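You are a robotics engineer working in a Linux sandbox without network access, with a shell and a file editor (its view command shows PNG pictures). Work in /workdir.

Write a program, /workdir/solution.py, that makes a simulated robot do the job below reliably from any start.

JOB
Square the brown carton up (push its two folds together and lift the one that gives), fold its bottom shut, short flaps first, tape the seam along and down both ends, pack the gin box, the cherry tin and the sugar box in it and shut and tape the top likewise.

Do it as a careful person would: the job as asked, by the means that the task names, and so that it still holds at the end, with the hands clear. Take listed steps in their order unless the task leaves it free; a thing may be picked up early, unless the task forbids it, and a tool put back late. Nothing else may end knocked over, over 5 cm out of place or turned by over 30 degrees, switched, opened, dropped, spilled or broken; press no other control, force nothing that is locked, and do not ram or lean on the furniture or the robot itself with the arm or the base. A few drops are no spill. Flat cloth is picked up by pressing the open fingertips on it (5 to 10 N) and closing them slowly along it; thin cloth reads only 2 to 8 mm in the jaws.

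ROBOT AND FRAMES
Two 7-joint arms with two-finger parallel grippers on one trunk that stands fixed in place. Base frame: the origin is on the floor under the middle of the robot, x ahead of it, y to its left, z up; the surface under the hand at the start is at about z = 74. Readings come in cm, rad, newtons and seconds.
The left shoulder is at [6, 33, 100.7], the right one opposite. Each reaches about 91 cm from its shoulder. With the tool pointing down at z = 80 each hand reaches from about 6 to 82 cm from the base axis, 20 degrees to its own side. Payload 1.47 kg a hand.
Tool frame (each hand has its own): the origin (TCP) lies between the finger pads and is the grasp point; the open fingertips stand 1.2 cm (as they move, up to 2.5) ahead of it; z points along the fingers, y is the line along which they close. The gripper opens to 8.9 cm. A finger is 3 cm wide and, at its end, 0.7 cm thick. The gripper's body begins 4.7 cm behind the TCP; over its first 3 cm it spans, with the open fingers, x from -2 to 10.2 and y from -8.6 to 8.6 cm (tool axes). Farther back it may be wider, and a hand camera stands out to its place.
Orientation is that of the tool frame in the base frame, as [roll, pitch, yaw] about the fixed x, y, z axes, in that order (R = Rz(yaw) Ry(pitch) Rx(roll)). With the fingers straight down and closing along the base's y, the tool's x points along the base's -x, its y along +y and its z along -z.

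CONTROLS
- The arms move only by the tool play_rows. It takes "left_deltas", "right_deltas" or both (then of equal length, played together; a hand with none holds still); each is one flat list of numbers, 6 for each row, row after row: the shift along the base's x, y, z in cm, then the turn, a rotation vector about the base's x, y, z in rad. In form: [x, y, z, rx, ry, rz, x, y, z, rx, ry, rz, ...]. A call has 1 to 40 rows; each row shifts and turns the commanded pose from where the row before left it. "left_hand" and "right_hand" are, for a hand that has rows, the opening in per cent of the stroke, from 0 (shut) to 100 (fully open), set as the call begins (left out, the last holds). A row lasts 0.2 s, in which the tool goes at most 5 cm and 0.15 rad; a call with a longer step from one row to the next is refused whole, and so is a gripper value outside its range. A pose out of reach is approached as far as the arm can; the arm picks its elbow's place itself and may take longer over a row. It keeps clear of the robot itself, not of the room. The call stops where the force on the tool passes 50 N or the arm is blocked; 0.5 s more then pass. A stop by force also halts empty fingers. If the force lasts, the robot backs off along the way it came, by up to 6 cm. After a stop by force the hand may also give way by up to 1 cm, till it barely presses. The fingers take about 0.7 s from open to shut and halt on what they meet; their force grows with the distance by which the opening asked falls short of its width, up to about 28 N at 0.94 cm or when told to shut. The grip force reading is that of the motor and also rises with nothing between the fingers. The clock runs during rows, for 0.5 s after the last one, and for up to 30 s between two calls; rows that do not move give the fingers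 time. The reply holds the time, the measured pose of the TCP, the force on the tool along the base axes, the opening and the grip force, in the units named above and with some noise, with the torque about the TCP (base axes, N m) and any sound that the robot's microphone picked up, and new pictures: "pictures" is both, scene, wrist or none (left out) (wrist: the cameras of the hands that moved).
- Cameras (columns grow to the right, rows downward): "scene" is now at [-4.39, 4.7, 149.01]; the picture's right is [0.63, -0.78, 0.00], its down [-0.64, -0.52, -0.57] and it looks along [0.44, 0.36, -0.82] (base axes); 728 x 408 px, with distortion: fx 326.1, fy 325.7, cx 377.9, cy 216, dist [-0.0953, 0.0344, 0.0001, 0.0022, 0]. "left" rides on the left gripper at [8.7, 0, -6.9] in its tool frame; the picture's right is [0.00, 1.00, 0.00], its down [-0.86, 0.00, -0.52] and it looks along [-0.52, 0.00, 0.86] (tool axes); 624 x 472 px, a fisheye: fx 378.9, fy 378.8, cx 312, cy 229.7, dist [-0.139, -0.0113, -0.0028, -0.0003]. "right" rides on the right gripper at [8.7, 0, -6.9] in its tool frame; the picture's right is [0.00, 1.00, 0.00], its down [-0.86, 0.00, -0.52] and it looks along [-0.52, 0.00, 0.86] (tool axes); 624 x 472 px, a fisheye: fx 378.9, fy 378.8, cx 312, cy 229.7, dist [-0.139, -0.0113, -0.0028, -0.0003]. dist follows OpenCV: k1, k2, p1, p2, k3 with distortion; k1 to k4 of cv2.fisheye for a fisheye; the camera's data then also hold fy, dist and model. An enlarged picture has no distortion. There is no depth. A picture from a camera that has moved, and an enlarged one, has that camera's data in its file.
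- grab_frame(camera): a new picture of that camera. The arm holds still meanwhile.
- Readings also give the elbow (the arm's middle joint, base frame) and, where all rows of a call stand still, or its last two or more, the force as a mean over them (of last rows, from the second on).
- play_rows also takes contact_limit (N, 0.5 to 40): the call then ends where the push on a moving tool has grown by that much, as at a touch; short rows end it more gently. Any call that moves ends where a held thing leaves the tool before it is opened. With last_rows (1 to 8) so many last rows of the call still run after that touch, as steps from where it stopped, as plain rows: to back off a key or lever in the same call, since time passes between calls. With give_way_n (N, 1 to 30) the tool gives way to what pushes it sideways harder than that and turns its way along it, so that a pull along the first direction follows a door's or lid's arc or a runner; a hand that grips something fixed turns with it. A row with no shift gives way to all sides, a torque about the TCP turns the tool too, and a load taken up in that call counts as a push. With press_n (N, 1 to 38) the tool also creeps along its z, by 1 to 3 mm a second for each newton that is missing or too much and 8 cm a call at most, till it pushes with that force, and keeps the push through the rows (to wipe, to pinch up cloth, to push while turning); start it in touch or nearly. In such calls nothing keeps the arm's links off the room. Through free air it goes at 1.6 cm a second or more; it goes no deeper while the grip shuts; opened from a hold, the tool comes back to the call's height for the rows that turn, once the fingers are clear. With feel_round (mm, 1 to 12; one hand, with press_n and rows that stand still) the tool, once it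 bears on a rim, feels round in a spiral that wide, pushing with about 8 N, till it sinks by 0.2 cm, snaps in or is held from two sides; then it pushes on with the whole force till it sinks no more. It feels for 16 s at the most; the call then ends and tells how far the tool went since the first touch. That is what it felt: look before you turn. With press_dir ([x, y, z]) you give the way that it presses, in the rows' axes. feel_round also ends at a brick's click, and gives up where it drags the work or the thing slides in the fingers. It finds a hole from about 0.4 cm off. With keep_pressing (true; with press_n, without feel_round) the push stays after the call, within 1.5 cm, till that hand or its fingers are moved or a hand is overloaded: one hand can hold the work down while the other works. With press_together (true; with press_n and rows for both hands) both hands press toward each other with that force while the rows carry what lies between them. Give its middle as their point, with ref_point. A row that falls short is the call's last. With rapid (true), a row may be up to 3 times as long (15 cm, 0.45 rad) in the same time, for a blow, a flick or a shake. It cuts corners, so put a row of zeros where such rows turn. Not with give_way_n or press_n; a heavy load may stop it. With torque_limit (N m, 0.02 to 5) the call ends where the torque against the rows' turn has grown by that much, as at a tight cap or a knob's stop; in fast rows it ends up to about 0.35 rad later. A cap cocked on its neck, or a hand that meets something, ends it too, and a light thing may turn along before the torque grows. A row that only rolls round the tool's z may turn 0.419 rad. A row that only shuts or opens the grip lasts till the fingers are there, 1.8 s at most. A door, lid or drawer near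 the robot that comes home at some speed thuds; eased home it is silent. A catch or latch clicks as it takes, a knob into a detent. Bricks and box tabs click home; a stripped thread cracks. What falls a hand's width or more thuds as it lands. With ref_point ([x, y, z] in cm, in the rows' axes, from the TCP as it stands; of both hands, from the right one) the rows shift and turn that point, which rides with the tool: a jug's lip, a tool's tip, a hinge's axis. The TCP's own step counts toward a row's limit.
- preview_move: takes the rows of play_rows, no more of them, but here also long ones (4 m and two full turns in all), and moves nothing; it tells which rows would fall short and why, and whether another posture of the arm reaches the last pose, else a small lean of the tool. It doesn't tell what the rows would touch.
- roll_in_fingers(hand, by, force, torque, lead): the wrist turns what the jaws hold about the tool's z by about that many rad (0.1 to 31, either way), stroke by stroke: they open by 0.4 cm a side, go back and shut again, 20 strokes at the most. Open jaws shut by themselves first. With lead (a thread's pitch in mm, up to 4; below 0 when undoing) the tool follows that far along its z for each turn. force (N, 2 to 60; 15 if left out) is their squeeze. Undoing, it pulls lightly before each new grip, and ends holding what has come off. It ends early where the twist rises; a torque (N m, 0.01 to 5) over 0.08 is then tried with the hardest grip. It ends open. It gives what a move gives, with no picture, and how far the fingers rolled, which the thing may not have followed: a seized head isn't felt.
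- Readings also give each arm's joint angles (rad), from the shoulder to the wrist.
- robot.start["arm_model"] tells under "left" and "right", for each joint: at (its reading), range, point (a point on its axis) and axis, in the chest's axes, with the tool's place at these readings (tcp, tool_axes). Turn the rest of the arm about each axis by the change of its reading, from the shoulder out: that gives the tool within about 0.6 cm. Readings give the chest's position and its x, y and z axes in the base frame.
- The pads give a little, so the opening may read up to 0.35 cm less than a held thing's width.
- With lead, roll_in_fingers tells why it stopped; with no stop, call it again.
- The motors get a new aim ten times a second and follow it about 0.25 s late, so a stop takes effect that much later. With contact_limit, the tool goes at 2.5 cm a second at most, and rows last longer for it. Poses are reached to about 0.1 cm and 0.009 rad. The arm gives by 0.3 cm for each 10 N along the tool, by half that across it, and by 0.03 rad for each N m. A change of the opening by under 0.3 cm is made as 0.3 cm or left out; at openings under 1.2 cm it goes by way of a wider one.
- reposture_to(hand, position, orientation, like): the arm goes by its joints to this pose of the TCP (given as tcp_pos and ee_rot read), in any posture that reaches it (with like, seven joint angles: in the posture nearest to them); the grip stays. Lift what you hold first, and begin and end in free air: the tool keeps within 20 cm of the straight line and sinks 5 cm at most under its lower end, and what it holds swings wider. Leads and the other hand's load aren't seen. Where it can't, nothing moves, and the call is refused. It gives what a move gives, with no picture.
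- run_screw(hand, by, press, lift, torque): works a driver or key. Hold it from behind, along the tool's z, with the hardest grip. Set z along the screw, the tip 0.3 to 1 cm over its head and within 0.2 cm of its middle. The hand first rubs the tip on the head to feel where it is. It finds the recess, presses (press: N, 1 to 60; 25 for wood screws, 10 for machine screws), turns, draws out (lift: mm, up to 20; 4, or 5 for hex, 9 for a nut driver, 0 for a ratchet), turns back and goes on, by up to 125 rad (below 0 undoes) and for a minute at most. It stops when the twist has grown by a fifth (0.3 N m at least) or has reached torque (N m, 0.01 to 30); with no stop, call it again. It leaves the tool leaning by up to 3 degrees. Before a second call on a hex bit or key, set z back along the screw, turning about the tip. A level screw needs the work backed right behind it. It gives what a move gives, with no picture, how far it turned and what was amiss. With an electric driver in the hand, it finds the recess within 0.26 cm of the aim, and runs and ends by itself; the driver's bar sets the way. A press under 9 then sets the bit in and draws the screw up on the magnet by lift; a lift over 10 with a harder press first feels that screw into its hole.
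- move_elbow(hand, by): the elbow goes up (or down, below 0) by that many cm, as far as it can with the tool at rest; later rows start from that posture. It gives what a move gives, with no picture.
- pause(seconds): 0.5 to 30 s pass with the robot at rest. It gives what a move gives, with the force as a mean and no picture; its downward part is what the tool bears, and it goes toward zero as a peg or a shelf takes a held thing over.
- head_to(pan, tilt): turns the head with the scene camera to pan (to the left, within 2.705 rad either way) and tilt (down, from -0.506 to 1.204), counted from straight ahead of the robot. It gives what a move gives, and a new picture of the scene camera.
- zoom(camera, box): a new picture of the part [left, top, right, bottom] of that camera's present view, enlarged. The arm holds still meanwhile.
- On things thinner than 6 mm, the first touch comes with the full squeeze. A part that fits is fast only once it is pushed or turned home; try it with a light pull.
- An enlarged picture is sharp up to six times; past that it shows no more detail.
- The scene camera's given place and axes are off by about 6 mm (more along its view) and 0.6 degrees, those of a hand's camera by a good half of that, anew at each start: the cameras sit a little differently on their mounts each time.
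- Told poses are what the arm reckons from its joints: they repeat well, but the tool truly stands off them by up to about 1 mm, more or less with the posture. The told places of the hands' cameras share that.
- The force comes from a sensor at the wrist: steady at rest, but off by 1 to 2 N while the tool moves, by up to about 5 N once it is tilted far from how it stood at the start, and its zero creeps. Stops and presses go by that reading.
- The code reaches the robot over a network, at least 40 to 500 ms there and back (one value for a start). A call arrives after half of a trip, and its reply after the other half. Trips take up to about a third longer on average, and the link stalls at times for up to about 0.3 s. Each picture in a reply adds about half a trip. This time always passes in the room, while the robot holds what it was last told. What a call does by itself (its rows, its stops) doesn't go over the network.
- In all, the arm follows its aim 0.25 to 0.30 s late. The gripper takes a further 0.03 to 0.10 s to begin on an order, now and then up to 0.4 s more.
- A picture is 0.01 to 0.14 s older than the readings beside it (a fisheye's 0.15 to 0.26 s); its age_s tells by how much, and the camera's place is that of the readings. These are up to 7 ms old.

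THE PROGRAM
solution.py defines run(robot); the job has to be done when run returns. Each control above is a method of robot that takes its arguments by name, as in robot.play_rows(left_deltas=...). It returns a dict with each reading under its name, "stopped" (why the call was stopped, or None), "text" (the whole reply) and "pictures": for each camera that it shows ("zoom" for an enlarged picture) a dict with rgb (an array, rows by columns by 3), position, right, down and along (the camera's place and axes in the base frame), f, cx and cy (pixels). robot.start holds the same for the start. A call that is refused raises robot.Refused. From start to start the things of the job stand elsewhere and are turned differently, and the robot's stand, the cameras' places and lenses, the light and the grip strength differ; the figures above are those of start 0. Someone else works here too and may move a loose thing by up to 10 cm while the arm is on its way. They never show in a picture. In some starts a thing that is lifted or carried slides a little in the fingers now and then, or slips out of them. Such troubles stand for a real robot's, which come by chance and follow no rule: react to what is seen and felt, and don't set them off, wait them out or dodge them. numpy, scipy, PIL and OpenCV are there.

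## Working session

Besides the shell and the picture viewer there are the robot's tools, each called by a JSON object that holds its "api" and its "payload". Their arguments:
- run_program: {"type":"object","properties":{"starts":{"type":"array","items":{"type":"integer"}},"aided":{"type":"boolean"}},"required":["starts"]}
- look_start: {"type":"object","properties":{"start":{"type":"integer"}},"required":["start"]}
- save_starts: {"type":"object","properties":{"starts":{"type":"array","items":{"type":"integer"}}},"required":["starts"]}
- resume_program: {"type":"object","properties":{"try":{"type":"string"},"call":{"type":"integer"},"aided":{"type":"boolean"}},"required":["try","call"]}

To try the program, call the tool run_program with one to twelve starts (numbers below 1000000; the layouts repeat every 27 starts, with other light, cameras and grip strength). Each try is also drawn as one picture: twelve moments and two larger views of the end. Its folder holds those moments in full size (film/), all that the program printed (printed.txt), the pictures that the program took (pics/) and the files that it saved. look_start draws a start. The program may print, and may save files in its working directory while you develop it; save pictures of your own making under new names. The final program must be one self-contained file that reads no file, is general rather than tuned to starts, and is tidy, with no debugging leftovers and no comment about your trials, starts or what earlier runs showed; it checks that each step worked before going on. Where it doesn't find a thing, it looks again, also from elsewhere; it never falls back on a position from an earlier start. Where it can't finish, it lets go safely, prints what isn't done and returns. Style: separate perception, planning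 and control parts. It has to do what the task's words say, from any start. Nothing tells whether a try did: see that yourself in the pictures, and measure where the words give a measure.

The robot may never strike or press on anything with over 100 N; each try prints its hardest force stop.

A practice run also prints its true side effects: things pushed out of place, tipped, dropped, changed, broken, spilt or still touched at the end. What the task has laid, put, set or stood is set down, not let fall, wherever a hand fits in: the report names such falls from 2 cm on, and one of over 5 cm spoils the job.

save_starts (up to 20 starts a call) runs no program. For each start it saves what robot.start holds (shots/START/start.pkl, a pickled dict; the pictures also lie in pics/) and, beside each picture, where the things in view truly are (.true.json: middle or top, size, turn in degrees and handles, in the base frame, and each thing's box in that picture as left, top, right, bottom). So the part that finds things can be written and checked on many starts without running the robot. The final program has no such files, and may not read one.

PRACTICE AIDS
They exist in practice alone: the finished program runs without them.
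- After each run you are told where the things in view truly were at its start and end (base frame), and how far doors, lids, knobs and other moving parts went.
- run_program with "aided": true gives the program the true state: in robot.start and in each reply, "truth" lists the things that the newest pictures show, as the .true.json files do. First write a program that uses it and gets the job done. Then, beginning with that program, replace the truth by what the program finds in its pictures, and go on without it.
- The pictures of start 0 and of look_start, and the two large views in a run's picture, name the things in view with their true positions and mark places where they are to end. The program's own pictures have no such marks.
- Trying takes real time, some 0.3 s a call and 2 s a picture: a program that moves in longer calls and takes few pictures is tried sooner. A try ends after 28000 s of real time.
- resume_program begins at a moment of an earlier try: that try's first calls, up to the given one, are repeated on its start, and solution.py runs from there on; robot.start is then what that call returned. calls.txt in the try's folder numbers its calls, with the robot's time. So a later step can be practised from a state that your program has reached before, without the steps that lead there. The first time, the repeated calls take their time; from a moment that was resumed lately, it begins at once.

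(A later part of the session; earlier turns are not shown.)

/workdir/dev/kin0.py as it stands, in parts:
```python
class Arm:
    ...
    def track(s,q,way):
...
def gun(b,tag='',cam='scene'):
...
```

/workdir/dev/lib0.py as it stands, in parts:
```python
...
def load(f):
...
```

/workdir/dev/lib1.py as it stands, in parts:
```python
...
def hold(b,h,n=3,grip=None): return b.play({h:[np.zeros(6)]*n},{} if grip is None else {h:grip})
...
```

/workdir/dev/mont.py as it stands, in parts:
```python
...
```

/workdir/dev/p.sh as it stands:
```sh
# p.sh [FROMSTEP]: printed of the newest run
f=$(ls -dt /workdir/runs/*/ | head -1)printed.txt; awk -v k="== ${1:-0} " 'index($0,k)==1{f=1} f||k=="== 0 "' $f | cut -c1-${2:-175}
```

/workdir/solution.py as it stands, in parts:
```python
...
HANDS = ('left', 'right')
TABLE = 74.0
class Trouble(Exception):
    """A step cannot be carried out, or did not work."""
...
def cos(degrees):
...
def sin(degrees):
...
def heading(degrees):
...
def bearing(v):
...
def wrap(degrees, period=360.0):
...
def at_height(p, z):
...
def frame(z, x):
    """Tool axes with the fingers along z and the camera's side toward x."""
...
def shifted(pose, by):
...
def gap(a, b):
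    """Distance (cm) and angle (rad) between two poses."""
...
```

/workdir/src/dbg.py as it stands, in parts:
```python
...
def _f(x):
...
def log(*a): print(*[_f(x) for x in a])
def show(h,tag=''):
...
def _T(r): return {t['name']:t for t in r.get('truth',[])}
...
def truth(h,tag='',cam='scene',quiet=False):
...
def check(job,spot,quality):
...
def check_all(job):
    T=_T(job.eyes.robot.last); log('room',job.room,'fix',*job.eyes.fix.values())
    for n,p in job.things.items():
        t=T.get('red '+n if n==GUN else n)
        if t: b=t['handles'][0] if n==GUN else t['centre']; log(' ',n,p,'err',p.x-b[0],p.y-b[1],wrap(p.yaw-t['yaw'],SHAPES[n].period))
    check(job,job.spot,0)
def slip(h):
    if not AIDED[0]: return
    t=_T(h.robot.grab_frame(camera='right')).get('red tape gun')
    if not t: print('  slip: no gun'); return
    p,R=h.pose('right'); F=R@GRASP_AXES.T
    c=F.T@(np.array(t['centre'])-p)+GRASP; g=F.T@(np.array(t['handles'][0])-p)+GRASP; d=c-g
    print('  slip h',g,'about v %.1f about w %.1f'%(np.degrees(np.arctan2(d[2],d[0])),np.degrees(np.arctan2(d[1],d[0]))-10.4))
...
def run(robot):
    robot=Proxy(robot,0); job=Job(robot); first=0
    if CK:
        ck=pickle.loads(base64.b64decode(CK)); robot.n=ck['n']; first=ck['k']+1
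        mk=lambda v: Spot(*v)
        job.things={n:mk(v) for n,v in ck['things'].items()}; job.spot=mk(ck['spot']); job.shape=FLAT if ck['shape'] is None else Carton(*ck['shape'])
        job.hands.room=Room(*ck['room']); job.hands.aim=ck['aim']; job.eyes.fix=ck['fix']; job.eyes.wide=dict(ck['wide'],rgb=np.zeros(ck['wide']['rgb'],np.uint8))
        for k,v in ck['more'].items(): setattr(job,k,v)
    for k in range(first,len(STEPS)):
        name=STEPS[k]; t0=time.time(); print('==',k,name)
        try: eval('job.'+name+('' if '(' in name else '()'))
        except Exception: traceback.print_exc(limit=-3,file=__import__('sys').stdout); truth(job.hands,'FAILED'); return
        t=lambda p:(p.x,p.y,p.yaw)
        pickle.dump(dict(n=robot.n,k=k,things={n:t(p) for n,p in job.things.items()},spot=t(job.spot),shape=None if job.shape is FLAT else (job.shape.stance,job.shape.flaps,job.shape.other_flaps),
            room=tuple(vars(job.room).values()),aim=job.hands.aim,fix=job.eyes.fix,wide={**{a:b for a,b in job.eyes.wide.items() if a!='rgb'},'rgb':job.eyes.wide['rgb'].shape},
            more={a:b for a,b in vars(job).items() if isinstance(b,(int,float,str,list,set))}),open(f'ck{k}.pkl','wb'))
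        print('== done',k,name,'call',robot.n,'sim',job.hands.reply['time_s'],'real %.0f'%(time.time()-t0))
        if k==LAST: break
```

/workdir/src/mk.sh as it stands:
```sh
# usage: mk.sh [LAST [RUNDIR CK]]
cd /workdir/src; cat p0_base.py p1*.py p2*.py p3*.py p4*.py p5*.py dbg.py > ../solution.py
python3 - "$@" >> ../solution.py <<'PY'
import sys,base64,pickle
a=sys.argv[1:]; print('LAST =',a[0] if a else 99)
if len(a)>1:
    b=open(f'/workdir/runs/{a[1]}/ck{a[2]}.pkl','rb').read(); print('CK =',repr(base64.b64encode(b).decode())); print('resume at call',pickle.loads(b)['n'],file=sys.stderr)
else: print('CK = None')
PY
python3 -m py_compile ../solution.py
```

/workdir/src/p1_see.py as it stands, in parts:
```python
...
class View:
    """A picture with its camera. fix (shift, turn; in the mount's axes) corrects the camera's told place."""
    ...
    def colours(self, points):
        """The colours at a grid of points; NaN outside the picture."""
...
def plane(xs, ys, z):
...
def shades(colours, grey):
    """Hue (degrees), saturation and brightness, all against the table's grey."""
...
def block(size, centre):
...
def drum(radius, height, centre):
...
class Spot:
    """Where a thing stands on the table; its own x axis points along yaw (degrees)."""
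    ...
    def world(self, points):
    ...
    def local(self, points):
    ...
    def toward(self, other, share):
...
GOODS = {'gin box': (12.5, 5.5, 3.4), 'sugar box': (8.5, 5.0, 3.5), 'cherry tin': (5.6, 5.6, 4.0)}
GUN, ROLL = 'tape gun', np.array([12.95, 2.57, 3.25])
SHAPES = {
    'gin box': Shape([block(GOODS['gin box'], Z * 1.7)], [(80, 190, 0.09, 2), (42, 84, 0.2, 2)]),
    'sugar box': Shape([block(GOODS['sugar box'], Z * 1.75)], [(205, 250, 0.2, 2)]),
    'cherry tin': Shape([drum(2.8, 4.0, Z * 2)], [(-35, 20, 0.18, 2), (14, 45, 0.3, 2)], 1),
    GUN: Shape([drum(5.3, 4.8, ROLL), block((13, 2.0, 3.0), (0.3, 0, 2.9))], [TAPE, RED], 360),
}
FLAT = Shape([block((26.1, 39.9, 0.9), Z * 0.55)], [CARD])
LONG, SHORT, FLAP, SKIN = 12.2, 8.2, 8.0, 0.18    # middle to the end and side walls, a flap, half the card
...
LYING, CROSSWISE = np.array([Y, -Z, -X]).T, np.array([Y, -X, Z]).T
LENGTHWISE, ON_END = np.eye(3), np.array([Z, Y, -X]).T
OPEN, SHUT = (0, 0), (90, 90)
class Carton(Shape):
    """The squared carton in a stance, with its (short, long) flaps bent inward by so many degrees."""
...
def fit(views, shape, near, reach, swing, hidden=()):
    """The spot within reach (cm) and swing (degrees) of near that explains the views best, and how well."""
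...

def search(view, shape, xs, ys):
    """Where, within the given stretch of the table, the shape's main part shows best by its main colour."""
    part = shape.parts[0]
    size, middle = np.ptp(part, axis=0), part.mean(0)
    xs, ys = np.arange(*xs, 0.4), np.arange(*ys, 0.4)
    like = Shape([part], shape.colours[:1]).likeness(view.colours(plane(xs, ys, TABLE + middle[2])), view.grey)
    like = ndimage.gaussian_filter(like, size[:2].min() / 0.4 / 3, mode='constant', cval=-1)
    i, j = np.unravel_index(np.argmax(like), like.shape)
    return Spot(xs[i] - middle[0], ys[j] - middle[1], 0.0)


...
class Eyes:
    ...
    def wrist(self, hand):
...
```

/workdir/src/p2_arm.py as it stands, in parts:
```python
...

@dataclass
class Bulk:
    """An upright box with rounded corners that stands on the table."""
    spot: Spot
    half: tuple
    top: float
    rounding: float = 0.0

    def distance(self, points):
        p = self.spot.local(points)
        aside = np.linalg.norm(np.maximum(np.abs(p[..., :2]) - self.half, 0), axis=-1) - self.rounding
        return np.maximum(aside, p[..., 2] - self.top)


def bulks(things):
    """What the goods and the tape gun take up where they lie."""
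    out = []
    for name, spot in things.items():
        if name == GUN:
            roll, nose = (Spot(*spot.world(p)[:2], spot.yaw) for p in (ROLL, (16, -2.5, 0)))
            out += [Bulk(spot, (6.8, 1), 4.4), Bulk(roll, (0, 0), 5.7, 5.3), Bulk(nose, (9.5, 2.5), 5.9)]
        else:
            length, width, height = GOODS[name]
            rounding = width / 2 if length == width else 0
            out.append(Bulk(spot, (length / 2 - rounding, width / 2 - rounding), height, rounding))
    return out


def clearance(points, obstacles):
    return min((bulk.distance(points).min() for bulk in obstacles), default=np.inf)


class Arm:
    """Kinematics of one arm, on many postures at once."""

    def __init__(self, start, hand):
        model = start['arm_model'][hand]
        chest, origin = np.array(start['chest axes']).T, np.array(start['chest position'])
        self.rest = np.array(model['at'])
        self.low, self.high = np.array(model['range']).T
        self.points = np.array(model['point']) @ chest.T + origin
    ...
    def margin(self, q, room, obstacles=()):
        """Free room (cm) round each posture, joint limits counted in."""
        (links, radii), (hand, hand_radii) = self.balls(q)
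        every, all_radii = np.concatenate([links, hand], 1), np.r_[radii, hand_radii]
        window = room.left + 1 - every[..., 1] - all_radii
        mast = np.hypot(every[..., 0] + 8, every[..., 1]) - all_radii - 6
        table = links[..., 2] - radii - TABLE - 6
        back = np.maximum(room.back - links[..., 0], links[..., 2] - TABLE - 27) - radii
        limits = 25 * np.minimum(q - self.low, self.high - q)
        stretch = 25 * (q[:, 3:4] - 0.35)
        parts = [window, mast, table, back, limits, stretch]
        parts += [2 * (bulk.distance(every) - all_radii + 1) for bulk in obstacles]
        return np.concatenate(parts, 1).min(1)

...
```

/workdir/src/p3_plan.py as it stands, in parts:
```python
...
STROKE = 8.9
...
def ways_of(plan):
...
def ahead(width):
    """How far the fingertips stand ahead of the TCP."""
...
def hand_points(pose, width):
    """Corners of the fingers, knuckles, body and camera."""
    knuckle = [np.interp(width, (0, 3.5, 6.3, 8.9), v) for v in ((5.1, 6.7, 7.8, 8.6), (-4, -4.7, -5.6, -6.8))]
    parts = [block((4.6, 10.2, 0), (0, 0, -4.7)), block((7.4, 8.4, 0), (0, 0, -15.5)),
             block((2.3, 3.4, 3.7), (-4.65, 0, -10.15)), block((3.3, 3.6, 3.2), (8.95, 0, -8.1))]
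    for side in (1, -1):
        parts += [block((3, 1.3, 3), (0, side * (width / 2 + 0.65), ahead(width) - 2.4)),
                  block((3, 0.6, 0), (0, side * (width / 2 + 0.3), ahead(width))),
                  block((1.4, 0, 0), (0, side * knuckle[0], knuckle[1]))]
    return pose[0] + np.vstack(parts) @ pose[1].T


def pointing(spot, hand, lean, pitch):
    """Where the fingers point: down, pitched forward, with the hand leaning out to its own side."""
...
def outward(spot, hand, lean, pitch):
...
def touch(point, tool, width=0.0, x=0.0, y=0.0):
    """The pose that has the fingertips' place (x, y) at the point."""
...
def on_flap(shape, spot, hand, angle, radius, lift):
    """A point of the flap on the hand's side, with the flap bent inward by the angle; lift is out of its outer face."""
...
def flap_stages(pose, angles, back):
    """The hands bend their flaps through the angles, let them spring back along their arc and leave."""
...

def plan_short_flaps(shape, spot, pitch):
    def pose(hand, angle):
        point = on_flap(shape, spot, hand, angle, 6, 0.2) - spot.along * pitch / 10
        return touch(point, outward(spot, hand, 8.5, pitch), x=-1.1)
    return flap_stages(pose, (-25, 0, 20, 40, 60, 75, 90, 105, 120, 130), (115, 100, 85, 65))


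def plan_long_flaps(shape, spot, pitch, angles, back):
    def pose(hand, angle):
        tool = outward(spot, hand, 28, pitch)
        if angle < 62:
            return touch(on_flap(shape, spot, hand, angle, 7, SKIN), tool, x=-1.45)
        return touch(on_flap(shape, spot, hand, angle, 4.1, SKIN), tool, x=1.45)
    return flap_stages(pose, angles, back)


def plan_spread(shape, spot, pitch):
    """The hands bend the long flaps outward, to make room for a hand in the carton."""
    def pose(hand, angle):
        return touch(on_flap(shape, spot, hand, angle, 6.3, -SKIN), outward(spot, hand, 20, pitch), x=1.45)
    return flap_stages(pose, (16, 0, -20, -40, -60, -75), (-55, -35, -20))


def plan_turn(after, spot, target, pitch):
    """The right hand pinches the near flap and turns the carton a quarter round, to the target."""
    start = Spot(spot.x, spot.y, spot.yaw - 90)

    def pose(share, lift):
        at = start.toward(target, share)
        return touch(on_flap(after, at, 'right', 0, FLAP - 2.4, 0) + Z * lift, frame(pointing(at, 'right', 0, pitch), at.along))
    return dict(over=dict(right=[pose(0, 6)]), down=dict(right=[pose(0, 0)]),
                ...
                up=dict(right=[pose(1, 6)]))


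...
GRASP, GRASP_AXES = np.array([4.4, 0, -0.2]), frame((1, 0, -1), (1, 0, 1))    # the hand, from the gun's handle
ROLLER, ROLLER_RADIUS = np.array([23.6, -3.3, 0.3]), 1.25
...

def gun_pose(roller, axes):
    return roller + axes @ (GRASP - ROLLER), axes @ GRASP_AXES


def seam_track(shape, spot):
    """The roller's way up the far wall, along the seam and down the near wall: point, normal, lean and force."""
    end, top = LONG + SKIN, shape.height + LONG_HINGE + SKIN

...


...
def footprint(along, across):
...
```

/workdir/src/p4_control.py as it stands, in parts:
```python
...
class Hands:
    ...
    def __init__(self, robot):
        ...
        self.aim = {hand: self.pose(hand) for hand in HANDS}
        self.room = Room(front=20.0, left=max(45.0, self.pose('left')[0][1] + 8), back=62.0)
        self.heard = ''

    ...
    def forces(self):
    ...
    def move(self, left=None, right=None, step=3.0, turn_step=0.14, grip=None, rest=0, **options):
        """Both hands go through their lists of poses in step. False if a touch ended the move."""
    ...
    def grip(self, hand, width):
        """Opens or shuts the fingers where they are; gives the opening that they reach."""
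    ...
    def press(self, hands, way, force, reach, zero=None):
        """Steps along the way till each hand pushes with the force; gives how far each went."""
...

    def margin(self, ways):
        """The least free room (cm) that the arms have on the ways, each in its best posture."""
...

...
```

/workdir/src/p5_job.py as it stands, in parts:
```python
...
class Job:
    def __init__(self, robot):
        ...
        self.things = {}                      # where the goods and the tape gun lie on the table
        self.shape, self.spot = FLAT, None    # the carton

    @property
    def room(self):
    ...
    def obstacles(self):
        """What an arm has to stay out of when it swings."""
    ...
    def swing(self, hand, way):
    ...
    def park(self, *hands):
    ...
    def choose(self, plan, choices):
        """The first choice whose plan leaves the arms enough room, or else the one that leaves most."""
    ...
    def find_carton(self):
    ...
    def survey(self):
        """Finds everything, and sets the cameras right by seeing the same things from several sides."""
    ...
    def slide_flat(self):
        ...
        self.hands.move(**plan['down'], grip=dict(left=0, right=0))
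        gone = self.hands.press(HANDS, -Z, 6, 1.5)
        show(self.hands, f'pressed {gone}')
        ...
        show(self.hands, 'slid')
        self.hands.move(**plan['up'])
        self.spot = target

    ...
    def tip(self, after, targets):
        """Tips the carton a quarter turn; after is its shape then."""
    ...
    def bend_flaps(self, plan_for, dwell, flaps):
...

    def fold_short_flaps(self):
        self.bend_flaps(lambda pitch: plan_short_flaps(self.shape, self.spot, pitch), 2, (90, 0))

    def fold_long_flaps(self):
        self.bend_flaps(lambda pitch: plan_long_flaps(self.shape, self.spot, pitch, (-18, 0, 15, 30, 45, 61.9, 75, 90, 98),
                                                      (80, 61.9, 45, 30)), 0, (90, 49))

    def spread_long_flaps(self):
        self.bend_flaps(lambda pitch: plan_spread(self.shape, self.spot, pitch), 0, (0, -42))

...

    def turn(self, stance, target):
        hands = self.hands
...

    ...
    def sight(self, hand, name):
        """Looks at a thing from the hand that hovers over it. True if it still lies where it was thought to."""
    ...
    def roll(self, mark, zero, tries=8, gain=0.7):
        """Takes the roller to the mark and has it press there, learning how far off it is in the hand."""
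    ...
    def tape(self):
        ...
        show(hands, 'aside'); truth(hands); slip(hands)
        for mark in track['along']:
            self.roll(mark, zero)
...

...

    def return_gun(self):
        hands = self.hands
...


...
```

View /workdir/pics/a.png

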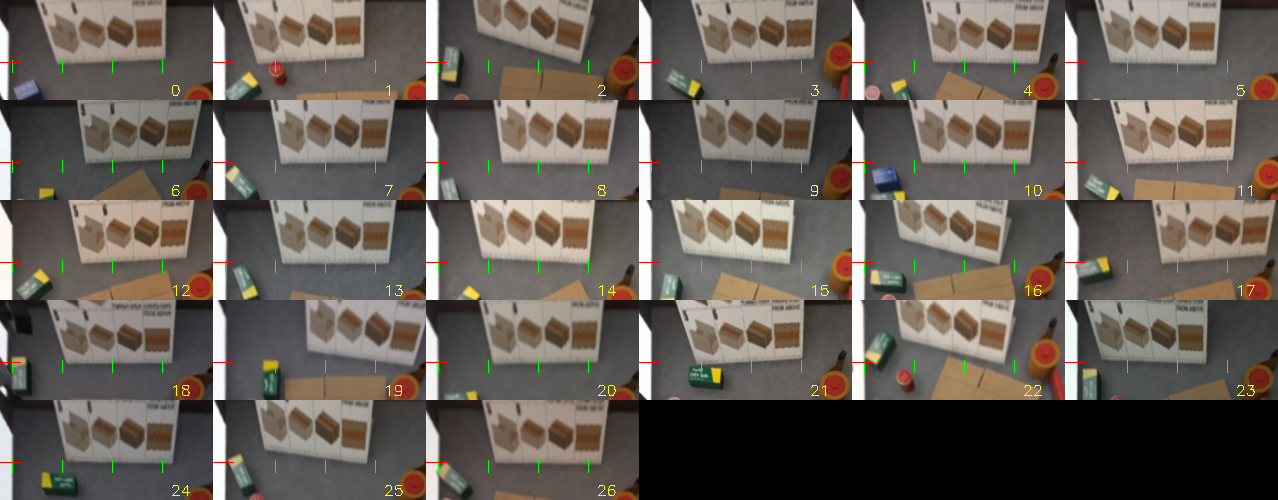

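```bash
cd /workdir && python3 - <<'E'
def sub(p,a,b,cnt=1):
    s=open(p).read(); assert a in s,(p,a); open(p,'w').write(s.replace(a,b,cnt))
def cut(p,a,b,new):
    s=open(p).read(); i=s.index(a); j=s.index(b,i) if b else len(s); open(p,'w').write(s[:i]+new+s[j:])
P1,P2,P3,P4,P5=['src/'+n for n in ('p1_see.py','p2_arm.py','p3_plan.py','p4_control.py','p5_job.py')]
cut(P1,"@dataclass\nclass Room:","def search(",'''@dataclass
class Room:
    front: float     # x of the table's front edge
    left: float      # y of the table's left edge; the window stands just beyond it
    leaflet: Spot    # the middle of the foot of the leaflet, which stands at the back

    @property
    def back(self):
        return self.leaflet.x - LEAFLET * abs(sin(self.leaflet.yaw))


LEAFLET = 22.0    # half its width


def largest(mask):
    labels = ndimage.label(mask)[0]
    return labels == 1 + np.argmax(np.bincount(labels.ravel(), minlength=2)[1:])


def find_room(view):
    """The table's front and left edges and the foot of the leaflet, from the head camera."""
    xs, ys = np.arange(12, 112, 0.25), np.arange(-40, 75, 0.25)
    _, saturation, value = shades(view.colours(plane(xs, ys, TABLE)), view.grey)
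    table = largest(ndimage.binary_opening((saturation < 0.14) & (value > 0.72) & (value < 1.45), iterations=2))
    if table.sum() < 15000:
        raise Trouble('the table is not to be seen')
    front = float(np.percentile(xs[table.argmax(0)][table.any(0)], 25))
    rows = table[(xs > front + 2) & (xs < front + 45)]
    left = float(np.percentile(ys[::-1][rows[:, ::-1].argmax(1)][rows.any(1)], 75))
    paper = (saturation < 0.25) & (value > 1.4) & (xs[:, None] > front + 25) & (ys < left - 6) & (ys > left - 80)
    paper = largest(ndimage.binary_opening(paper))
    if paper.sum() < 600:
        raise Trouble('the back of the table is not to be seen')
    edge = np.column_stack([xs[paper.argmax(0)], ys])[paper.any(0)]

    def foot(yaw):
        depth = edge @ heading(yaw)[:2]
        return edge[depth < np.percentile(depth, 5) + 0.6]
    yaw = max(range(-30, 31), key=lambda yaw: len(foot(yaw)))
    return Room(front, left, Spot(*(foot(yaw).min(0) + foot(yaw).max(0)) / 2, yaw))


''')
sub(P2,"def clearance(points, obstacles):",'''def fixtures(room):
    """The leaflet and the window."""
    return [Bulk(Spot(*room.leaflet.world((6, 0, 0))[:2], room.leaflet.yaw), (6, LEAFLET + 1), 27),
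            Bulk(Spot(50, room.left + 50.5, 0), (150, 50), 200)]


def clearance(points, obstacles):''')
sub(P2,"        window = room.left + 1 - every[..., 1] - all_radii\n","        leaflet, window = (bulk.distance(every) - all_radii + 0.5 for bulk in fixtures(room))\n")
sub(P2,"        back = np.maximum(room.back - links[..., 0], links[..., 2] - TABLE - 27) - radii\n","")
sub(P2,"parts = [window, mast, table, back, limits, stretch]","parts = [window, leaflet, mast, table, limits, stretch]")
sub(P2,'''        p = self.spot.local(points)
        aside = np.linalg.norm(np.maximum(np.abs(p[..., :2]) - self.half, 0), axis=-1) - self.rounding
''','''        p = self.spot.local(points)
        out = np.abs(p[..., :2]) - self.half
        aside = np.linalg.norm(np.maximum(out, 0), axis=-1) + np.minimum(out.max(-1), 0) - self.rounding
''')
sub(P4,"back=62.0)","leaflet=Spot(62, 15, 0))")
sub(P3,'''        parts += [block((3, 1.3, 3), (0, side * (width / 2 + 0.65), ahead(width) - 2.4)),
                  block((3, 0.6, 0),''','''        parts += [block((breadth, 1.3, 3), (0, side * (width / 2 + 0.65), ahead(width) - 2.4)) for breadth in (1, 3)]
        parts += [block((3, 0.6, 0),''')
cut(P3,"def plan_short_flaps","def plan_long_flaps",'''def plan_short_flaps(shape, spot, pitch, deepest):
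    def pose(hand, angle):
        point = on_flap(shape, spot, hand, angle, 6, 0.2) - spot.along * pitch / 10
        return touch(point, outward(spot, hand, 8.5, pitch), x=-1.1)
    return flap_stages(pose, (-25, 0, 20, 40, 60, 75, 90, deepest - 10, deepest), (deepest - 12, 85, 65))


''')
cut(P3,"def plan_spread","def plan_turn","")
cut(P3,"def gun_pose","def seam_track",'''def gun_pose(roller, axes):
    """The hand's pose that has the roller at its place; a leaning gun sags under its own weight."""
    sag = -0.7 * axes[2, 1] * axes[:, 1]
    return roller - sag + axes @ (GRASP - ROLLER), axes @ GRASP_AXES


''')
s=open(P3).read().rstrip('\n')+'''


# How each good is held: how far off its middle, and how far the hand leans toward its camera.
HOLDS = {'gin box': (-1.4, 0), 'cherry tin': (0, 22), 'sugar box': (1.5, 0)}
# Their places on the carton's floor (along, across, bearing of the camera), in the order of packing.
# The hand fits between the carton's walls only aslant, which sets this pattern.
SLOTS = {'gin box': (-0.9, 0.7, 228), 'cherry tin': (-7.75, 2.25, -36), 'sugar box': (6.6, -2.6, 135)}
FLOOR, CARRY = 0.72, 23.5    # heights over the table: the carton's floor, and the foot of a good on its way in


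def hold_pose(name, spot, height=0.0):
    """The left hand round a good, with its camera toward the spot's x."""
    offset, lean = HOLDS[name]
    tool = frame(-Z * cos(lean) - spot.along * sin(lean), spot.along)
    return touch(spot.world((offset, 0, 1.6 + sin(lean) + height)) + tool[:, 2] * 0.7, tool, GOODS[name][1])


def grasps(name, spot, obstacles, needed):
    """The ways round in which the open hand has the needed room at a good, the handiest first."""
    length, width, _ = GOODS[name]
    yaws = range(-150, 180, 20) if length == width else (spot.yaw, spot.yaw + 180)
    spots = [Spot(spot.x, spot.y, wrap(yaw)) for yaw in sorted(yaws, key=lambda yaw: abs(wrap(yaw + 60)))]
    return [s for s in spots if clearance(hand_points(hold_pose(name, s), width + 1.5), obstacles) > needed]


def plan_pick(name, grasp):
    high = hold_pose(name, Spot(min(grasp.x, 60), grasp.y - 2, grasp.yaw), CARRY)
    return dict(over=dict(left=[high, hold_pose(name, grasp, 9)]), near=dict(left=[hold_pose(name, grasp, 4.2)]),
                down=dict(left=[hold_pose(name, grasp)]), up=dict(left=[hold_pose(name, grasp, 9), high]))


def slot(name, spot, mirror):
    along, across, camera = SLOTS[name]
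    flip = np.array([*mirror, 0])
    return Spot(*spot.world(flip * (along, across, 0))[:2], spot.yaw + bearing(flip * heading(camera)))


def plan_place(name, spot, mirror):
    def stage(height):
        return dict(left=[hold_pose(name, slot(name, spot, mirror), height)])
    return dict(over=stage(CARRY), near=stage(19.5), down=stage(FLOOR - 0.1), up=stage(CARRY))


def plan_drag(name, spot, target, pitch):
    """The left hand presses on a good and slides it to the target."""
    tool = frame(pointing(Spot(0, 0, 0), 'right', 10, pitch), X)

    def pose(share, height):
        return touch(spot.toward(target, share).foot + Z * (GOODS[name][2] + height), tool, x=-1.45, y=0.5)
    shares = np.linspace(0, 1, 2 + int(spot.distance(target) / 6))[1:]
    return dict(over=dict(left=[shifted(pose(0, 20), X * min(0, 64 - spot.x)), pose(0, 8)]), down=dict(left=[pose(0, 0.4)]),
                slide=dict(left=[pose(share, 0) for share in shares]), up=dict(left=[pose(1, 8), pose(1, 20)]))


def drag_targets(name, spot, room, obstacles):
    """The places in easy reach to which a good can slide in a straight line, the nearest first."""
    length, width, _ = GOODS[name]
    rim = drum(width / 2, 0, Z) if length == width else footprint(length / 2, width / 2)
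    needed = min(clearance(spot.world(rim), obstacles) - 0.1, 1.0)
    targets = [Spot(x, y, spot.yaw) for x in np.arange(room.front + 6, 68, 2.0) for y in room.left - np.arange(10, 30, 2.0)]
    for target in sorted(targets, key=spot.distance):
        way = np.vstack([spot.toward(target, share).world(rim) for share in np.linspace(0.1, 1, 10)])
        if spot.distance(target) > 3 and clearance(way, obstacles) > needed:
            yield target


def packing_targets(room, obstacles):
    """Places for packing, the likeliest first: near the robot and between the goods and the tape gun."""
    x = max(room.front + 10, min(46, room.back - 21))
    targets = [Spot(x, room.left - 42 + dy, 0) for dy in (0, 3, -3, 6, -6, -9)]
    return [t for t in targets if clearance(t.world(footprint(LONG, SHORT)), obstacles) > 5] or targets
'''
open(P3,'w').write(s+'\n\n')
sub(P4,"    def margin(self, ways):",'''    def drag(self, ways, force):
        """Presses down with the force and goes along the level ways."""
        zero = self.forces()
        for poses in zip(*ways.values()):
            self.press(ways, -Z, force, 2.0, zero)
            self.move(**{hand: [(at_height(place, self.aim[hand][0][2]), tool)]
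                         for hand, (place, tool) in zip(ways, poses)}, step=1.2)
            show(self, 'drag')

    def margin(self, ways):''')
cut(P5,"        gone = self.hands.press(HANDS, -Z, 6, 1.5)","        self.hands.move(**plan['up'])","        self.hands.drag(plan['slide'], 6)\n")
cut(P5,"    def fold_short_flaps","    def fold_long_flaps",'''    def fold_short_flaps(self):
        deepest, dwell = (108, 10) if self.packed else (130, 2)
        self.bend_flaps(lambda pitch: plan_short_flaps(self.shape, self.spot, pitch, deepest), dwell, (90, 0))

''')
cut(P5,"    def spread_long_flaps","    def turn(self","")
sub(P5,"        self.shape, self.spot = FLAT, None    # the carton\n","        self.shape, self.spot = FLAT, None    # the carton\n        self.packed, self.mirror = [], None    # the goods in it, and which way round their pattern lies\n")
cut(P5,"        for mark in track['along']:","    def return_gun",'''        for mark in track['along'] + track['finish']:
            self.roll(mark, zero)
        slip(hands)
        for mark in track['cut']:
            self.roll(mark, zero, 1, 0)
            if 'snap' in hands.reply['text']:
                break
        hands.move(**plan['leave'], step=2)
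        hands.move(**hold['up'])
        self.shape = Carton(LENGTHWISE, SHUT, self.shape.other_flaps)

''')
cut(P5,"\n\nSTEPS =",None,'''
    # ---- packing

    def tip_on_end(self):
        target = packing_targets(self.room, bulks(self.things))[0]
        self.tip(Carton(ON_END, OPEN, SHUT), [Spot(max(target.x, 48), target.y, 0)])

    def tip_upright(self):
        self.tip(Carton(LENGTHWISE, OPEN, SHUT), packing_targets(self.room, bulks(self.things))[:1])

    def around(self, name):
        """All that stands round a good."""
        others = {other: spot for other, spot in self.things.items() if other != name}
        return bulks(others) + fixtures(self.room) + self.obstacles()[1:]

    def choose_grasp(self, name):
        for grasp in grasps(name, self.things[name], self.around(name), 0.4)[:6]:
            if self.hands.margin(ways_of(plan_pick(name, grasp))) > 1:
                return grasp

    def choose_drag(self, name):
        """Which good to slide where, for the hand to get at the named one."""
        spot, around = self.things[name], self.around(name)
        for target in drag_targets(name, spot, self.room, around):
            if grasps(name, target, around, 1.5):
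                return name, target
        for other in sorted(set(self.things) - {name, GUN}, key=lambda other: spot.distance(self.things[other])):
            start = self.things[other]
            for target in drag_targets(other, start, self.room, self.around(other)):
                if target.distance(spot) > start.distance(spot) + 7:
                    return other, target
        raise Trouble(f'there is no getting at the {name}')

    def drag(self, name, target):
        hands = self.hands
        pitch = self.choose(lambda pitch: plan_drag(name, self.things[name], target, pitch), (10, 22, 34, 44))
        plan = plan_drag(name, self.things[name], target, pitch)
        self.swing('left', ways_of(plan)['left'])
        hands.move(**plan['over'], grip=dict(left=STROKE))
        if self.sight('left', name):
            plan = plan_drag(name, self.things[name], target, pitch)
            hands.move(**plan['down'], step=1.5, grip=dict(left=0))
            hands.drag(plan['slide'], 6)
            self.things[name] = target
        hands.move(**plan['up'])

    def pick(self, name):
        hands, width = self.hands, GOODS[name][1]
        for _ in range(8):
            grasp = self.choose_grasp(name)
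            log('grasp', name, grasp)
            if grasp is None:
                self.drag(*self.choose_drag(name))
                continue
            plan = plan_pick(name, grasp)
            self.swing('left', ways_of(plan)['left'])
            hands.move(**plan['over'], grip=dict(left=width + 1.5))
            if not self.sight('left', name):
                continue
            seen = self.things[name]
            plan = plan_pick(name, Spot(seen.x, seen.y, grasp.yaw + wrap(seen.yaw - grasp.yaw, SHAPES[name].period)))
            hands.move(**plan['near'])
            if hands.move(**plan['down'], contact_limit=5) and abs(hands.grip('left', 0) - width) < 0.5:
                hands.move(**plan['up'])
                show(hands, 'picked')
                return
            hands.grip('left', width + 1.5)
            hands.move(**plan['up'])
        raise Trouble(f'the {name} could not be picked up')

    def place(self, name):
        hands = self.hands
        for _ in range(3):
            self.swing('left', ways_of(plan_place(name, self.spot, self.mirror))['left'])
            self.find_carton()
            w = self.eyes.wrist('left'); check(self, *fit([w], self.shape, self.spot, 2, 4))
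            plan = plan_place(name, self.spot, self.mirror)
            hands.move(**plan['near'])
            hands.move(**plan['down'], contact_limit=5)
            show(hands, 'down'); truth(hands)
            if gap(hands.aim['left'], plan['down']['left'][0])[0] < 1.5:
                hands.grip('left', GOODS[name][1] + 0.6)
                hands.move(**plan['up'], step=2)
                self.eyes.wrist('left'); goods(self)
                return
            hands.move(**plan['up'], step=2)
        raise Trouble(f'the {name} does not go into the carton')

    def pack(self, name):
        self.park('right')
        if self.mirror is None:
            margins = {mirror: min(self.hands.margin(ways_of(plan_place(name, self.spot, mirror))) for name in SLOTS)
                       for mirror in ((-1, 1), (-1, -1), (1, 1), (1, -1))}
            log(margins)
            self.mirror = list(max(margins, key=margins.get))
        self.pick(name)
        self.place(name)
        del self.things[name]
        self.packed.append(name)

    def turn_crosswise(self):
        self.turn(CROSSWISE, Spot(max(self.room.front + 9, 46), self.room.left - 46, 0))


STEPS = ['survey', 'slide_flat', 'square', 'stand_up', 'fold_short_flaps', 'turn_for_taping', 'fold_long_flaps', 'take_gun', 'tape', 'find_carton', 'return_gun',
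         'tip_on_end', 'tip_upright', 'pack("gin box")', 'pack("cherry tin")', 'pack("sugar box")', 'turn_crosswise', 'fold_short_flaps', 'turn_for_taping', 'fold_long_flaps',
         'take_gun', 'tape', 'return_gun', 'park', 'find_carton']
''')
D='src/dbg.py'
sub(D,"job.hands.room=Room(*ck['room'])","r=ck['room']; job.hands.room=Room(r[0],r[1],mk(r[2]) if isinstance(r[2],tuple) else Spot(r[2],r[1]-43,0))")
sub(D,"room=tuple(vars(job.room).values())","room=(job.room.front,job.room.left,t(job.room.leaflet))")
sub(D,"def slip(h):",'''def goods(job):
    T=_T(job.eyes.robot.last)
    for n in GOODS:
        if n in T: log('  ',n,job.spot.local(np.array(T[n]['centre'])),wrap(T[n]['yaw']-job.spot.yaw,180),T[n]['tilt'])
def slip(h):''')
sub(D,"log('room',job.room,","log('room',job.room.front,job.room.left,job.room.leaflet,")
E
sh src/mk.sh 15 043_start20 9; cat > /tmp/lf.py <<'E'
import pickle,glob,sys
exec(open('/workdir/solution.py').read().split('LAST =')[0])
L=pickle.load(open('/workdir/dev/layouts.pkl','rb')); out={}
for s in range(27):
    d=pickle.load(open(glob.glob(f'/workdir/runs/0[23][901]_start{s}/survey.pkl')[-1],'rb'))
    r=find_room(View(d['pic'])); print(s,_f(r.leaflet),'%.1f %.1f'%(r.back-L[s][0]['back'],r.left-r.leaflet.y),end=' | ')
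    out[s]=(r.front,r.left,(r.leaflet.x,r.leaflet.y,r.leaflet.yaw))
pickle.dump(out,open('/workdir/dev/rooms.pkl','wb'))
E
python3 /tmp/lf.py
```

```text
0 (78.8 20.2 2.0) 0.2 39.0 | 1 (85.1 19.0 3.0) 0.2 33.8 | 2 (80.4 10.8 -17.0) -0.1 36.0 | 3 (80.2 12.9 3.0) 0.1 43.6 | 4 (81.0 3.2 -1.0) 0.1 48.2 | 5 (88.0 13.8 -1.0) 0.1 34.0 | 6 (79.2 -4.6 3.0) 0.1 49.9 | 7 (91.9 3.5 1.0) 0.2 43.0 | 8 (98.5 0.8 -1.0) 0.1 46.2 | 9 (92.1 6.6 -3.0) -0.0 41.4 | 10 (90.8 8.8 -1.0) 0.1 44.2 | 11 (84.2 12.1 2.0) 0.2 40.6 | 12 (77.9 2.8 3.0) 0.2 48.2 | 13 (86.0 7.1 0.0) 0.2 43.9 | 14 (95.5 12.5 -3.0) 0.1 38.8 | 15 (89.9 17.8 -6.0) 0.1 34.0 | 16 (80.8 16.2 -15.0) -0.4 33.8 | 17 (79.5 -3.6 5.0) 0.1 54.4 | 18 (66.4 16.2 0.0) 0.4 42.2 | 19 (88.1 -8.8 -8.0) -0.7 53.8 | 20 (85.2 9.2 1.0) 0.1 42.5 | 21 (70.1 16.5 3.0) -0.0 39.0 | 22 (83.6 11.9 -14.0) -0.2 35.4 | 23 (79.2 21.4 -3.0) -0.2 30.4 | 24 (82.1 10.1 -1.0) 0.2 42.6 | 25 (92.2 15.2 -8.0) -0.1 35.8 | 26 (80.4 8.9 0.0) 0.4 43.6 | resume at call 159
```

{"api": "resume_program", "payload": {"try": "runs/043_start20", "call": 159, "aided": true}}

```text
start 20: the program ran to its end; ended at 463 s after 94 calls; force stops 0; side effects: none; picture: runs/044_start20/film.png
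truly, at the start (base frame, cm): brown carton middle [56.8, 16.0, 74.2], turned -90.0 degrees; gin box middle [68.8, 40.5, 75.7], turned -85.0 degrees; brown carton inside top [52.3, 16.0, 82.3], turned -90.0 degrees; cherry tin middle [59.5, 36.7, 76.0], turned -126.0 degrees; sugar box middle [41.7, 36.4, 75.7], turned 83.0 degrees; brown carton back wall middle [56.8, 0.0, 75.1], turned to 178.0 degrees (shut 90.0, open 0.0); brown carton back bottom flap middle [47.7, 0.0, 75.1], turned to 0.0 degrees (shut 90.0, open 0.0); brown carton back top flap middle [65.9, 0.0, 75.1], turned to 0.0 degrees (shut 90.0, open 0.0); red tape gun middle [61.7, -21.8, 76.9], turned -2.0 degrees; brown carton front bottom flap middle [47.7, 16.0, 74.2], turned to 0.0 degrees (shut 90.0, open 0.0); brown carton left wall middle [56.8, 20.0, 74.8], turned to 2.0 degrees (shut 90.0, open 0.0); brown carton left bottom flap middle [48.1, 20.0, 74.8], turned to 0.0 degrees (shut 90.0, open 0.0); brown carton front top flap middle [65.9, 16.0, 74.2], turned to 0.0 degrees (shut 90.0, open 0.0); brown carton left top flap middle [65.5, 20.0, 74.8], turned to 0.0 degrees (shut 90.0, open 0.0)
truly, at the end (base frame, cm): brown carton middle [47.6, 1.2, 79.2], turned 179.0 degrees; gin box middle [48.1, 10.3, 76.4], turned -48.0 degrees; brown carton inside top [47.7, 9.4, 74.8], turned 179.0 degrees; cherry tin middle [55.0, 11.8, 76.7], turned 161.0 degrees; sugar box middle [40.7, 7.0, 76.5], turned -135.0 degrees; brown carton right top flap middle [35.3, 9.6, 88.0], turned to 0.5 degrees (shut 90.0, open 0.0); brown carton front top flap middle [47.6, 1.3, 88.4], turned to 1.0 degrees (shut 90.0, open 0.0); brown carton back top flap middle [47.3, 17.6, 88.4], turned to 0.2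 degrees (shut 90.0, open 0.0); brown carton left top flap middle [59.6, 9.2, 88.0], turned to 0.0 degrees (shut 90.0, open 0.0); brown carton right wall middle [35.3, 9.6, 79.2], turned to 87.9 degrees (shut 90.0, open 0.0); brown carton back wall middle [47.3, 17.6, 79.2], turned to 92.1 degrees (shut 90.0, open 0.0); brown carton right bottom flap middle [39.3, 9.7, 74.6], turned to 89.8 degrees (shut 90.0, open 0.0); brown carton front bottom flap middle [47.7, 5.3, 74.2], turned to 90.1 degrees (shut 90.0, open 0.0); brown carton back bottom flap middle [47.2, 13.5, 74.2], turned to 90.1 degrees (shut 90.0, open 0.0); brown carton left wall middle [59.6, 9.2, 79.2], turned to 87.9 degrees (shut 90.0, open 0.0); brown carton left bottom flap middle [55.6, 9.2, 74.6], turned to 89.8 degrees (shut 90.0, open 0.0)
truly, parts that move: brown carton back wall turns from 90 (shut) to 0 (open) degrees: 178 at the start, 92.1 to 178 on the way, 92.1 at the end; brown carton back bottom flap turns from 90 (shut) to 0 (open) degrees: 0 at the start, 0 to 90.3 on the way, 90.1 at the end; brown carton back top flap turns from 90 (shut) to 0 (open) degrees: 0 at the start, -0.3 to 0.7 on the way, 0.2 at the end; brown carton front bottom flap turns from 90 (shut) to 0 (open) degrees: 0 at the start, 0 to 90.3 on the way, 90.1 at the end; brown carton left wall turns from 90 (shut) to 0 (open) degrees: 2 at the start, 2 to 87.9 on the way, 87.9 at the end; brown carton left bottom flap turns from 90 (shut) to 0 (open) degrees: 0 at the start, 0 to 90 on the way, 89.8 at the end; brown carton front top flap turns from 90 (shut) to 0 (open) degrees: 0 at the start, 0 to 1.1 on the way, 1 at the end; brown carton left top flap turns from 90 (shut) to 0 (open) degrees: 0 at the start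, 0 to 0 on the way, 0 at the end
6 z79.2 yaw 13.2 bB=90 bW=92 fB=90 lB=90 lW=88 rB=90 rW=88 
down t 390.9 | l [47.23, 11.27, 77.79] F[-0.3, 0.9, 0.9] w5.49 | r [23.02, -33.01, 116.02] F[0.0, -0.4, -0.2] w4.97
  #  bB=90 bW=92 fB=90 lB=90 lW=88 rW=88 | ([47.6, 1.2, 79.2], 179.0, 90)
   gin box [0.91 0.77 2.4 ] -48.15 0
   sugar box [-5.42 26.89  1.7 ] 82.85 0
   cherry tin [12.38 27.14  2.  ] 53.85 0
== done 13 pack("gin box") call 221 sim 396.4 real 53
== 14 pack("cherry tin")
grasp cherry tin (59.5 36.8 -70.0)
swing left 9.58 [ 0.09  0.34  0.04  1.49 -0.35  1.5  -1.03]
sight cherry tin (59.5 36.8 -5.0) (59.5 36.7 2.0) 0.98
picked t 409.9 | l [59.59, 34.14, 100.91] F[-0.5, 0.3, -0.7] w5.56 | r [23.01, -33.01, 116.02] F[-0.1, -0.7, -0.2] w4.97
swing left 10.57 [ 0.57  0.07 -0.02  1.91 -0.41  1.05 -1.77]
carton (47.2 9.5 0.1) -> (47.2 9.5 -0.1) 0.89 err -0.22 0.10 z79.2 yaw 0.9 bB=90 bW=92 fB=90 lB=90 lW=88 rW=88 
carton (47.2 9.5 -0.1) -> (47.2 9.2 1.4) 0.94 err -0.30 -0.16 z79.2 yaw 2.4 bB=90 bW=92 fB=90 lB=90 lW=88 rB=90 rW=88 
STOP stopped in row 7 (left hand): the force on the tool changed by as much as was asked; the commanded pose now lies on the row's line, as far along as the tool got
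down t 422.8 | l [54.53, 11.49, 78.15] F[-0.9, 0.2, 0.2] w5.56 | r [23.02, -33.01, 116.02] F[0.1, -0.5, -0.3] w4.97
  #  bB=90 bW=92 fB=90 lB=90 lW=88 rB=90 rW=88 | ([47.6, 1.2, 79.2], 179.0, 90)
   gin box [0.87 0.8  2.4 ] -47.93 0
   sugar box [-5.56 26.89  1.7 ] 83.07 0
   cherry tin [7.77 2.31 2.7 ] -18.93 0
== done 14 pack("cherry tin") call 237 sim 428.6 real 43
== 15 pack("sugar box")
grasp sugar box (41.5 36.5 -97.1)
swing left 8.11 [ 0.   -0.42 -0.    2.33 -0.    1.23 -1.69]
sight sugar box (41.5 36.5 82.9) (41.7 36.5 83.1) 0.91
picked t 441.5 | l [41.43, 32.9, 100.58] F[-0.4, 0.3, -1.6] w4.99 | r [23.04, -33.01, 116.01] F[0.1, -0.6, -0.3] w4.97
swing left 7.76 [ 0.52 -0.14  0.09  2.07  0.01  1.2   1.39]
carton (47.2 9.5 -0.1) -> (47.3 9.5 0.1) 0.79 err -0.20 0.13 z79.2 yaw 1.1 bB=90 bW=92 fB=90 lB=90 lW=88 rW=88 
carton (47.3 9.5 0.1) -> (47.6 9.8 -0.9) 0.72 err 0.17 0.42 z79.2 yaw 0.0 bB=90 bW=92 fB=90 lB=90 lW=88 rB=90 rW=88 
down t 456.7 | l [41.72, 8.02, 77.81] F[-0.6, 0.7, 0.1] w4.99 | r [23.03, -33.01, 116.01] F[-0.1, -0.5, -0.3] w4.97
  #  bB=90 bW=92 fB=90 lB=90 lW=88 rB=90 rW=88 | ([47.6, 1.2, 79.2], 179.0, 90)
   gin box [0.85 0.77 2.4 ] -48.15 0
   sugar box [-6.56 -2.51  2.5 ] 44.85 0
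   cherry tin [7.75 2.25 2.7 ] -19.15 0
== done 15 pack("sugar box") call 253 sim 462.2 real 46
```

```bash
cd /workdir && sh dev/p.sh 10 150 | head -42; python3 dev/mont.py pics/a.png 2 600 $(ls runs/044_start20/pics/*_left.png | tail -2) $(ls runs/044_start20/pics/*_zoom.png | tail -1) $(ls runs/044_start20/pics/*_left.png | sed -n 2p)
```

```text
== 10 return_gun
  slip h [ 0.11  0.05 -0.12] about v -0.3 about w -0.4
down {'right': np.float64(2.492857142857143)}
sight tape gun (52.5 -23.3 -1.4) (52.8 -23.1 -1.5) 0.96
== done 10 return_gun call 183 sim 313.2 real 52
== 11 tip_on_end
choose [3.99]
swing left 3.99 [-0.07 -0.48  0.38  2.66  2.22  0.31 -0.37]
swing right 2.24 [ 1.3  -0.17 -0.66  2.76  0.33 -0.61  1.5 ]
carton (50.7 6.2 0.7) -> (50.4 8.0 0.1) 0.97 err 0.05 0.05 z87.1 yaw -0.1 bB=90 bW=92 fB=90 lB=90 lW=88 rB=90 rW=88 
down t 323.1 | l [49.08, 20.12, 87.79] F[-1.1, -0.2, 0.1] w5.04 | r [49.12, -4.16, 87.83] F[0.7, -1.3, -0.5] w4.97
clamp t 324.9 | l [49.1, 18.59, 87.85] F[-1.3, 9.4, 0.2] w5.04 | r [49.18, -2.65, 87.77] F[0.0, -9.5, 1.7] w4.99
turn t 329.5 | l [48.86, 20.06, 89.08] F[0.3, 9.5, -0.5] w5.04 | r [48.9, -1.18, 89.14] F[-0.5, -10.0, 0.4] w4.99
lower t 330.9 | l [48.9, 20.05, 87.83] F[0.5, 8.9, 2.0] w5.04 | r [48.83, -1.18, 87.63] F[-0.7, -10.3, 1.1] w4.99
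== done 11 tip_on_end call 192 sim 333.8 real 35
== 12 tip_upright
choose [5.68]
swing left -2.18 [-0.72 -0.92  0.83  2.86  2.03  0.86  0.03]
swing right 5.68 [ 0.53 -0.12  0.26  2.77  0.45 -0.63  1.6 ]
carton (48.0 9.5 0.0) -> (50.5 8.5 -1.2) 0.93 err 0.04 -0.19 z86.3 yaw 5.1 bB=90 bW=92 fB=90 lB=90 lW=88 rB=90 rW=88 
choose [5.67]
swing left 4.79 [ 0.11 -0.45  0.11  2.67  2.13  0.33 -0.44]
swing right 5.67 [ 0.46 -0.08  0.25  2.73  0.38 -0.62  1.62]
carton (50.5 8.5 -1.2) -> (50.5 8.5 -1.2) 0.93 err 0.04 -0.18 z86.3 yaw 5.2 bB=90 bW=92 fB=90 lB=90 lW=88 rB=90 rW=88 
down t 347.0 | l [49.43, 20.63, 87.2] F[-1.3, 0.2, -0.6] w5.04 | r [49.03, -3.62, 87.07] F[0.9, -1.3, -0.1] w4.97
clamp t 348.8 | l [49.39, 19.06, 87.14] F[-2.1, 10.1, 0.3] w5.04 | r [49.35, -2.18, 87.06] F[1.9, -10.2, 1.1] w5.04
turn t 353.4 | l [48.27, 20.06, 82.06] F[-1.5, 9.6, 0.7] w5.07 | r [48.58, -1.17, 81.88] F[1.0, -10.0, -0.9] w4.99
lower t 354.8 | l [48.26, 20.13, 80.68] F[-1.3, 10.3, 0.2] w5.07 | r [48.55, -1.11, 80.47] F[0.1, -10.7, 0.6] w4.99
== done 12 tip_upright call 204 sim 357.6 real 33
== 13 pack("gin box")
swing right 10.82 [-0.04 -0.94  0.01  2.18  0.01  1.9  -0.29]
{(-1, 1): np.float64(10.317469199083519), (-1, -1): np.float64(9.173111129528685), (1, 1): np.float64(6.163892052496111), (1, -1): np.float64(5.172794
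grasp gin box (68.7 40.6 -83.8)
swing left 2.53 [-0.06  0.23 -0.08  1.65  0.02  1.27 -1.6 ]
sight gin box (68.7 40.6 -83.8) (68.8 40.4 -85.2) 0.88
picked t 377.7 | l [59.87, 39.9, 100.57] F[-0.2, 0.3, -2.2] w5.49 | r [23.02, -33.01, 116.02] F[-0.1, -0.2, -0.1] w4.97
swing left 7.4 [ 0.47 -0.03  0.01  1.96  0.    1.21 -0.35]
carton (47.5 9.5 0.0) -> (47.2 9.5 0.1) 0.95 err -0.26 0.08 z79.2 yaw 0.9 bB=90 bW=92 fB=90 lB=90 lW=88 rB=90 rW=88 
carton (47.2 9.5 0.1) -> (49.2 -0.8 12.5) 0.43 err 1.75 -10.26 z79.2 yaw 13.2 bB=90 bW=92 fB=90 lB=90 lW=88 rB=90 rW=88 
down t 390.9 | l [47.23, 11.27, 77.79] F[-0.3, 0.9, 0.9] w5.49 | r [23.02, -33.01, 116.02] F[0.0, -0.4, -0.2] w4.97
  #  bB=90 bW=92 fB=90 lB=90 lW=88 rW=88 | ([47.6, 1.2, 79.2], 179.0, 90)
   gin box [0.91 0.77 2.4 ] -48.15 0
```

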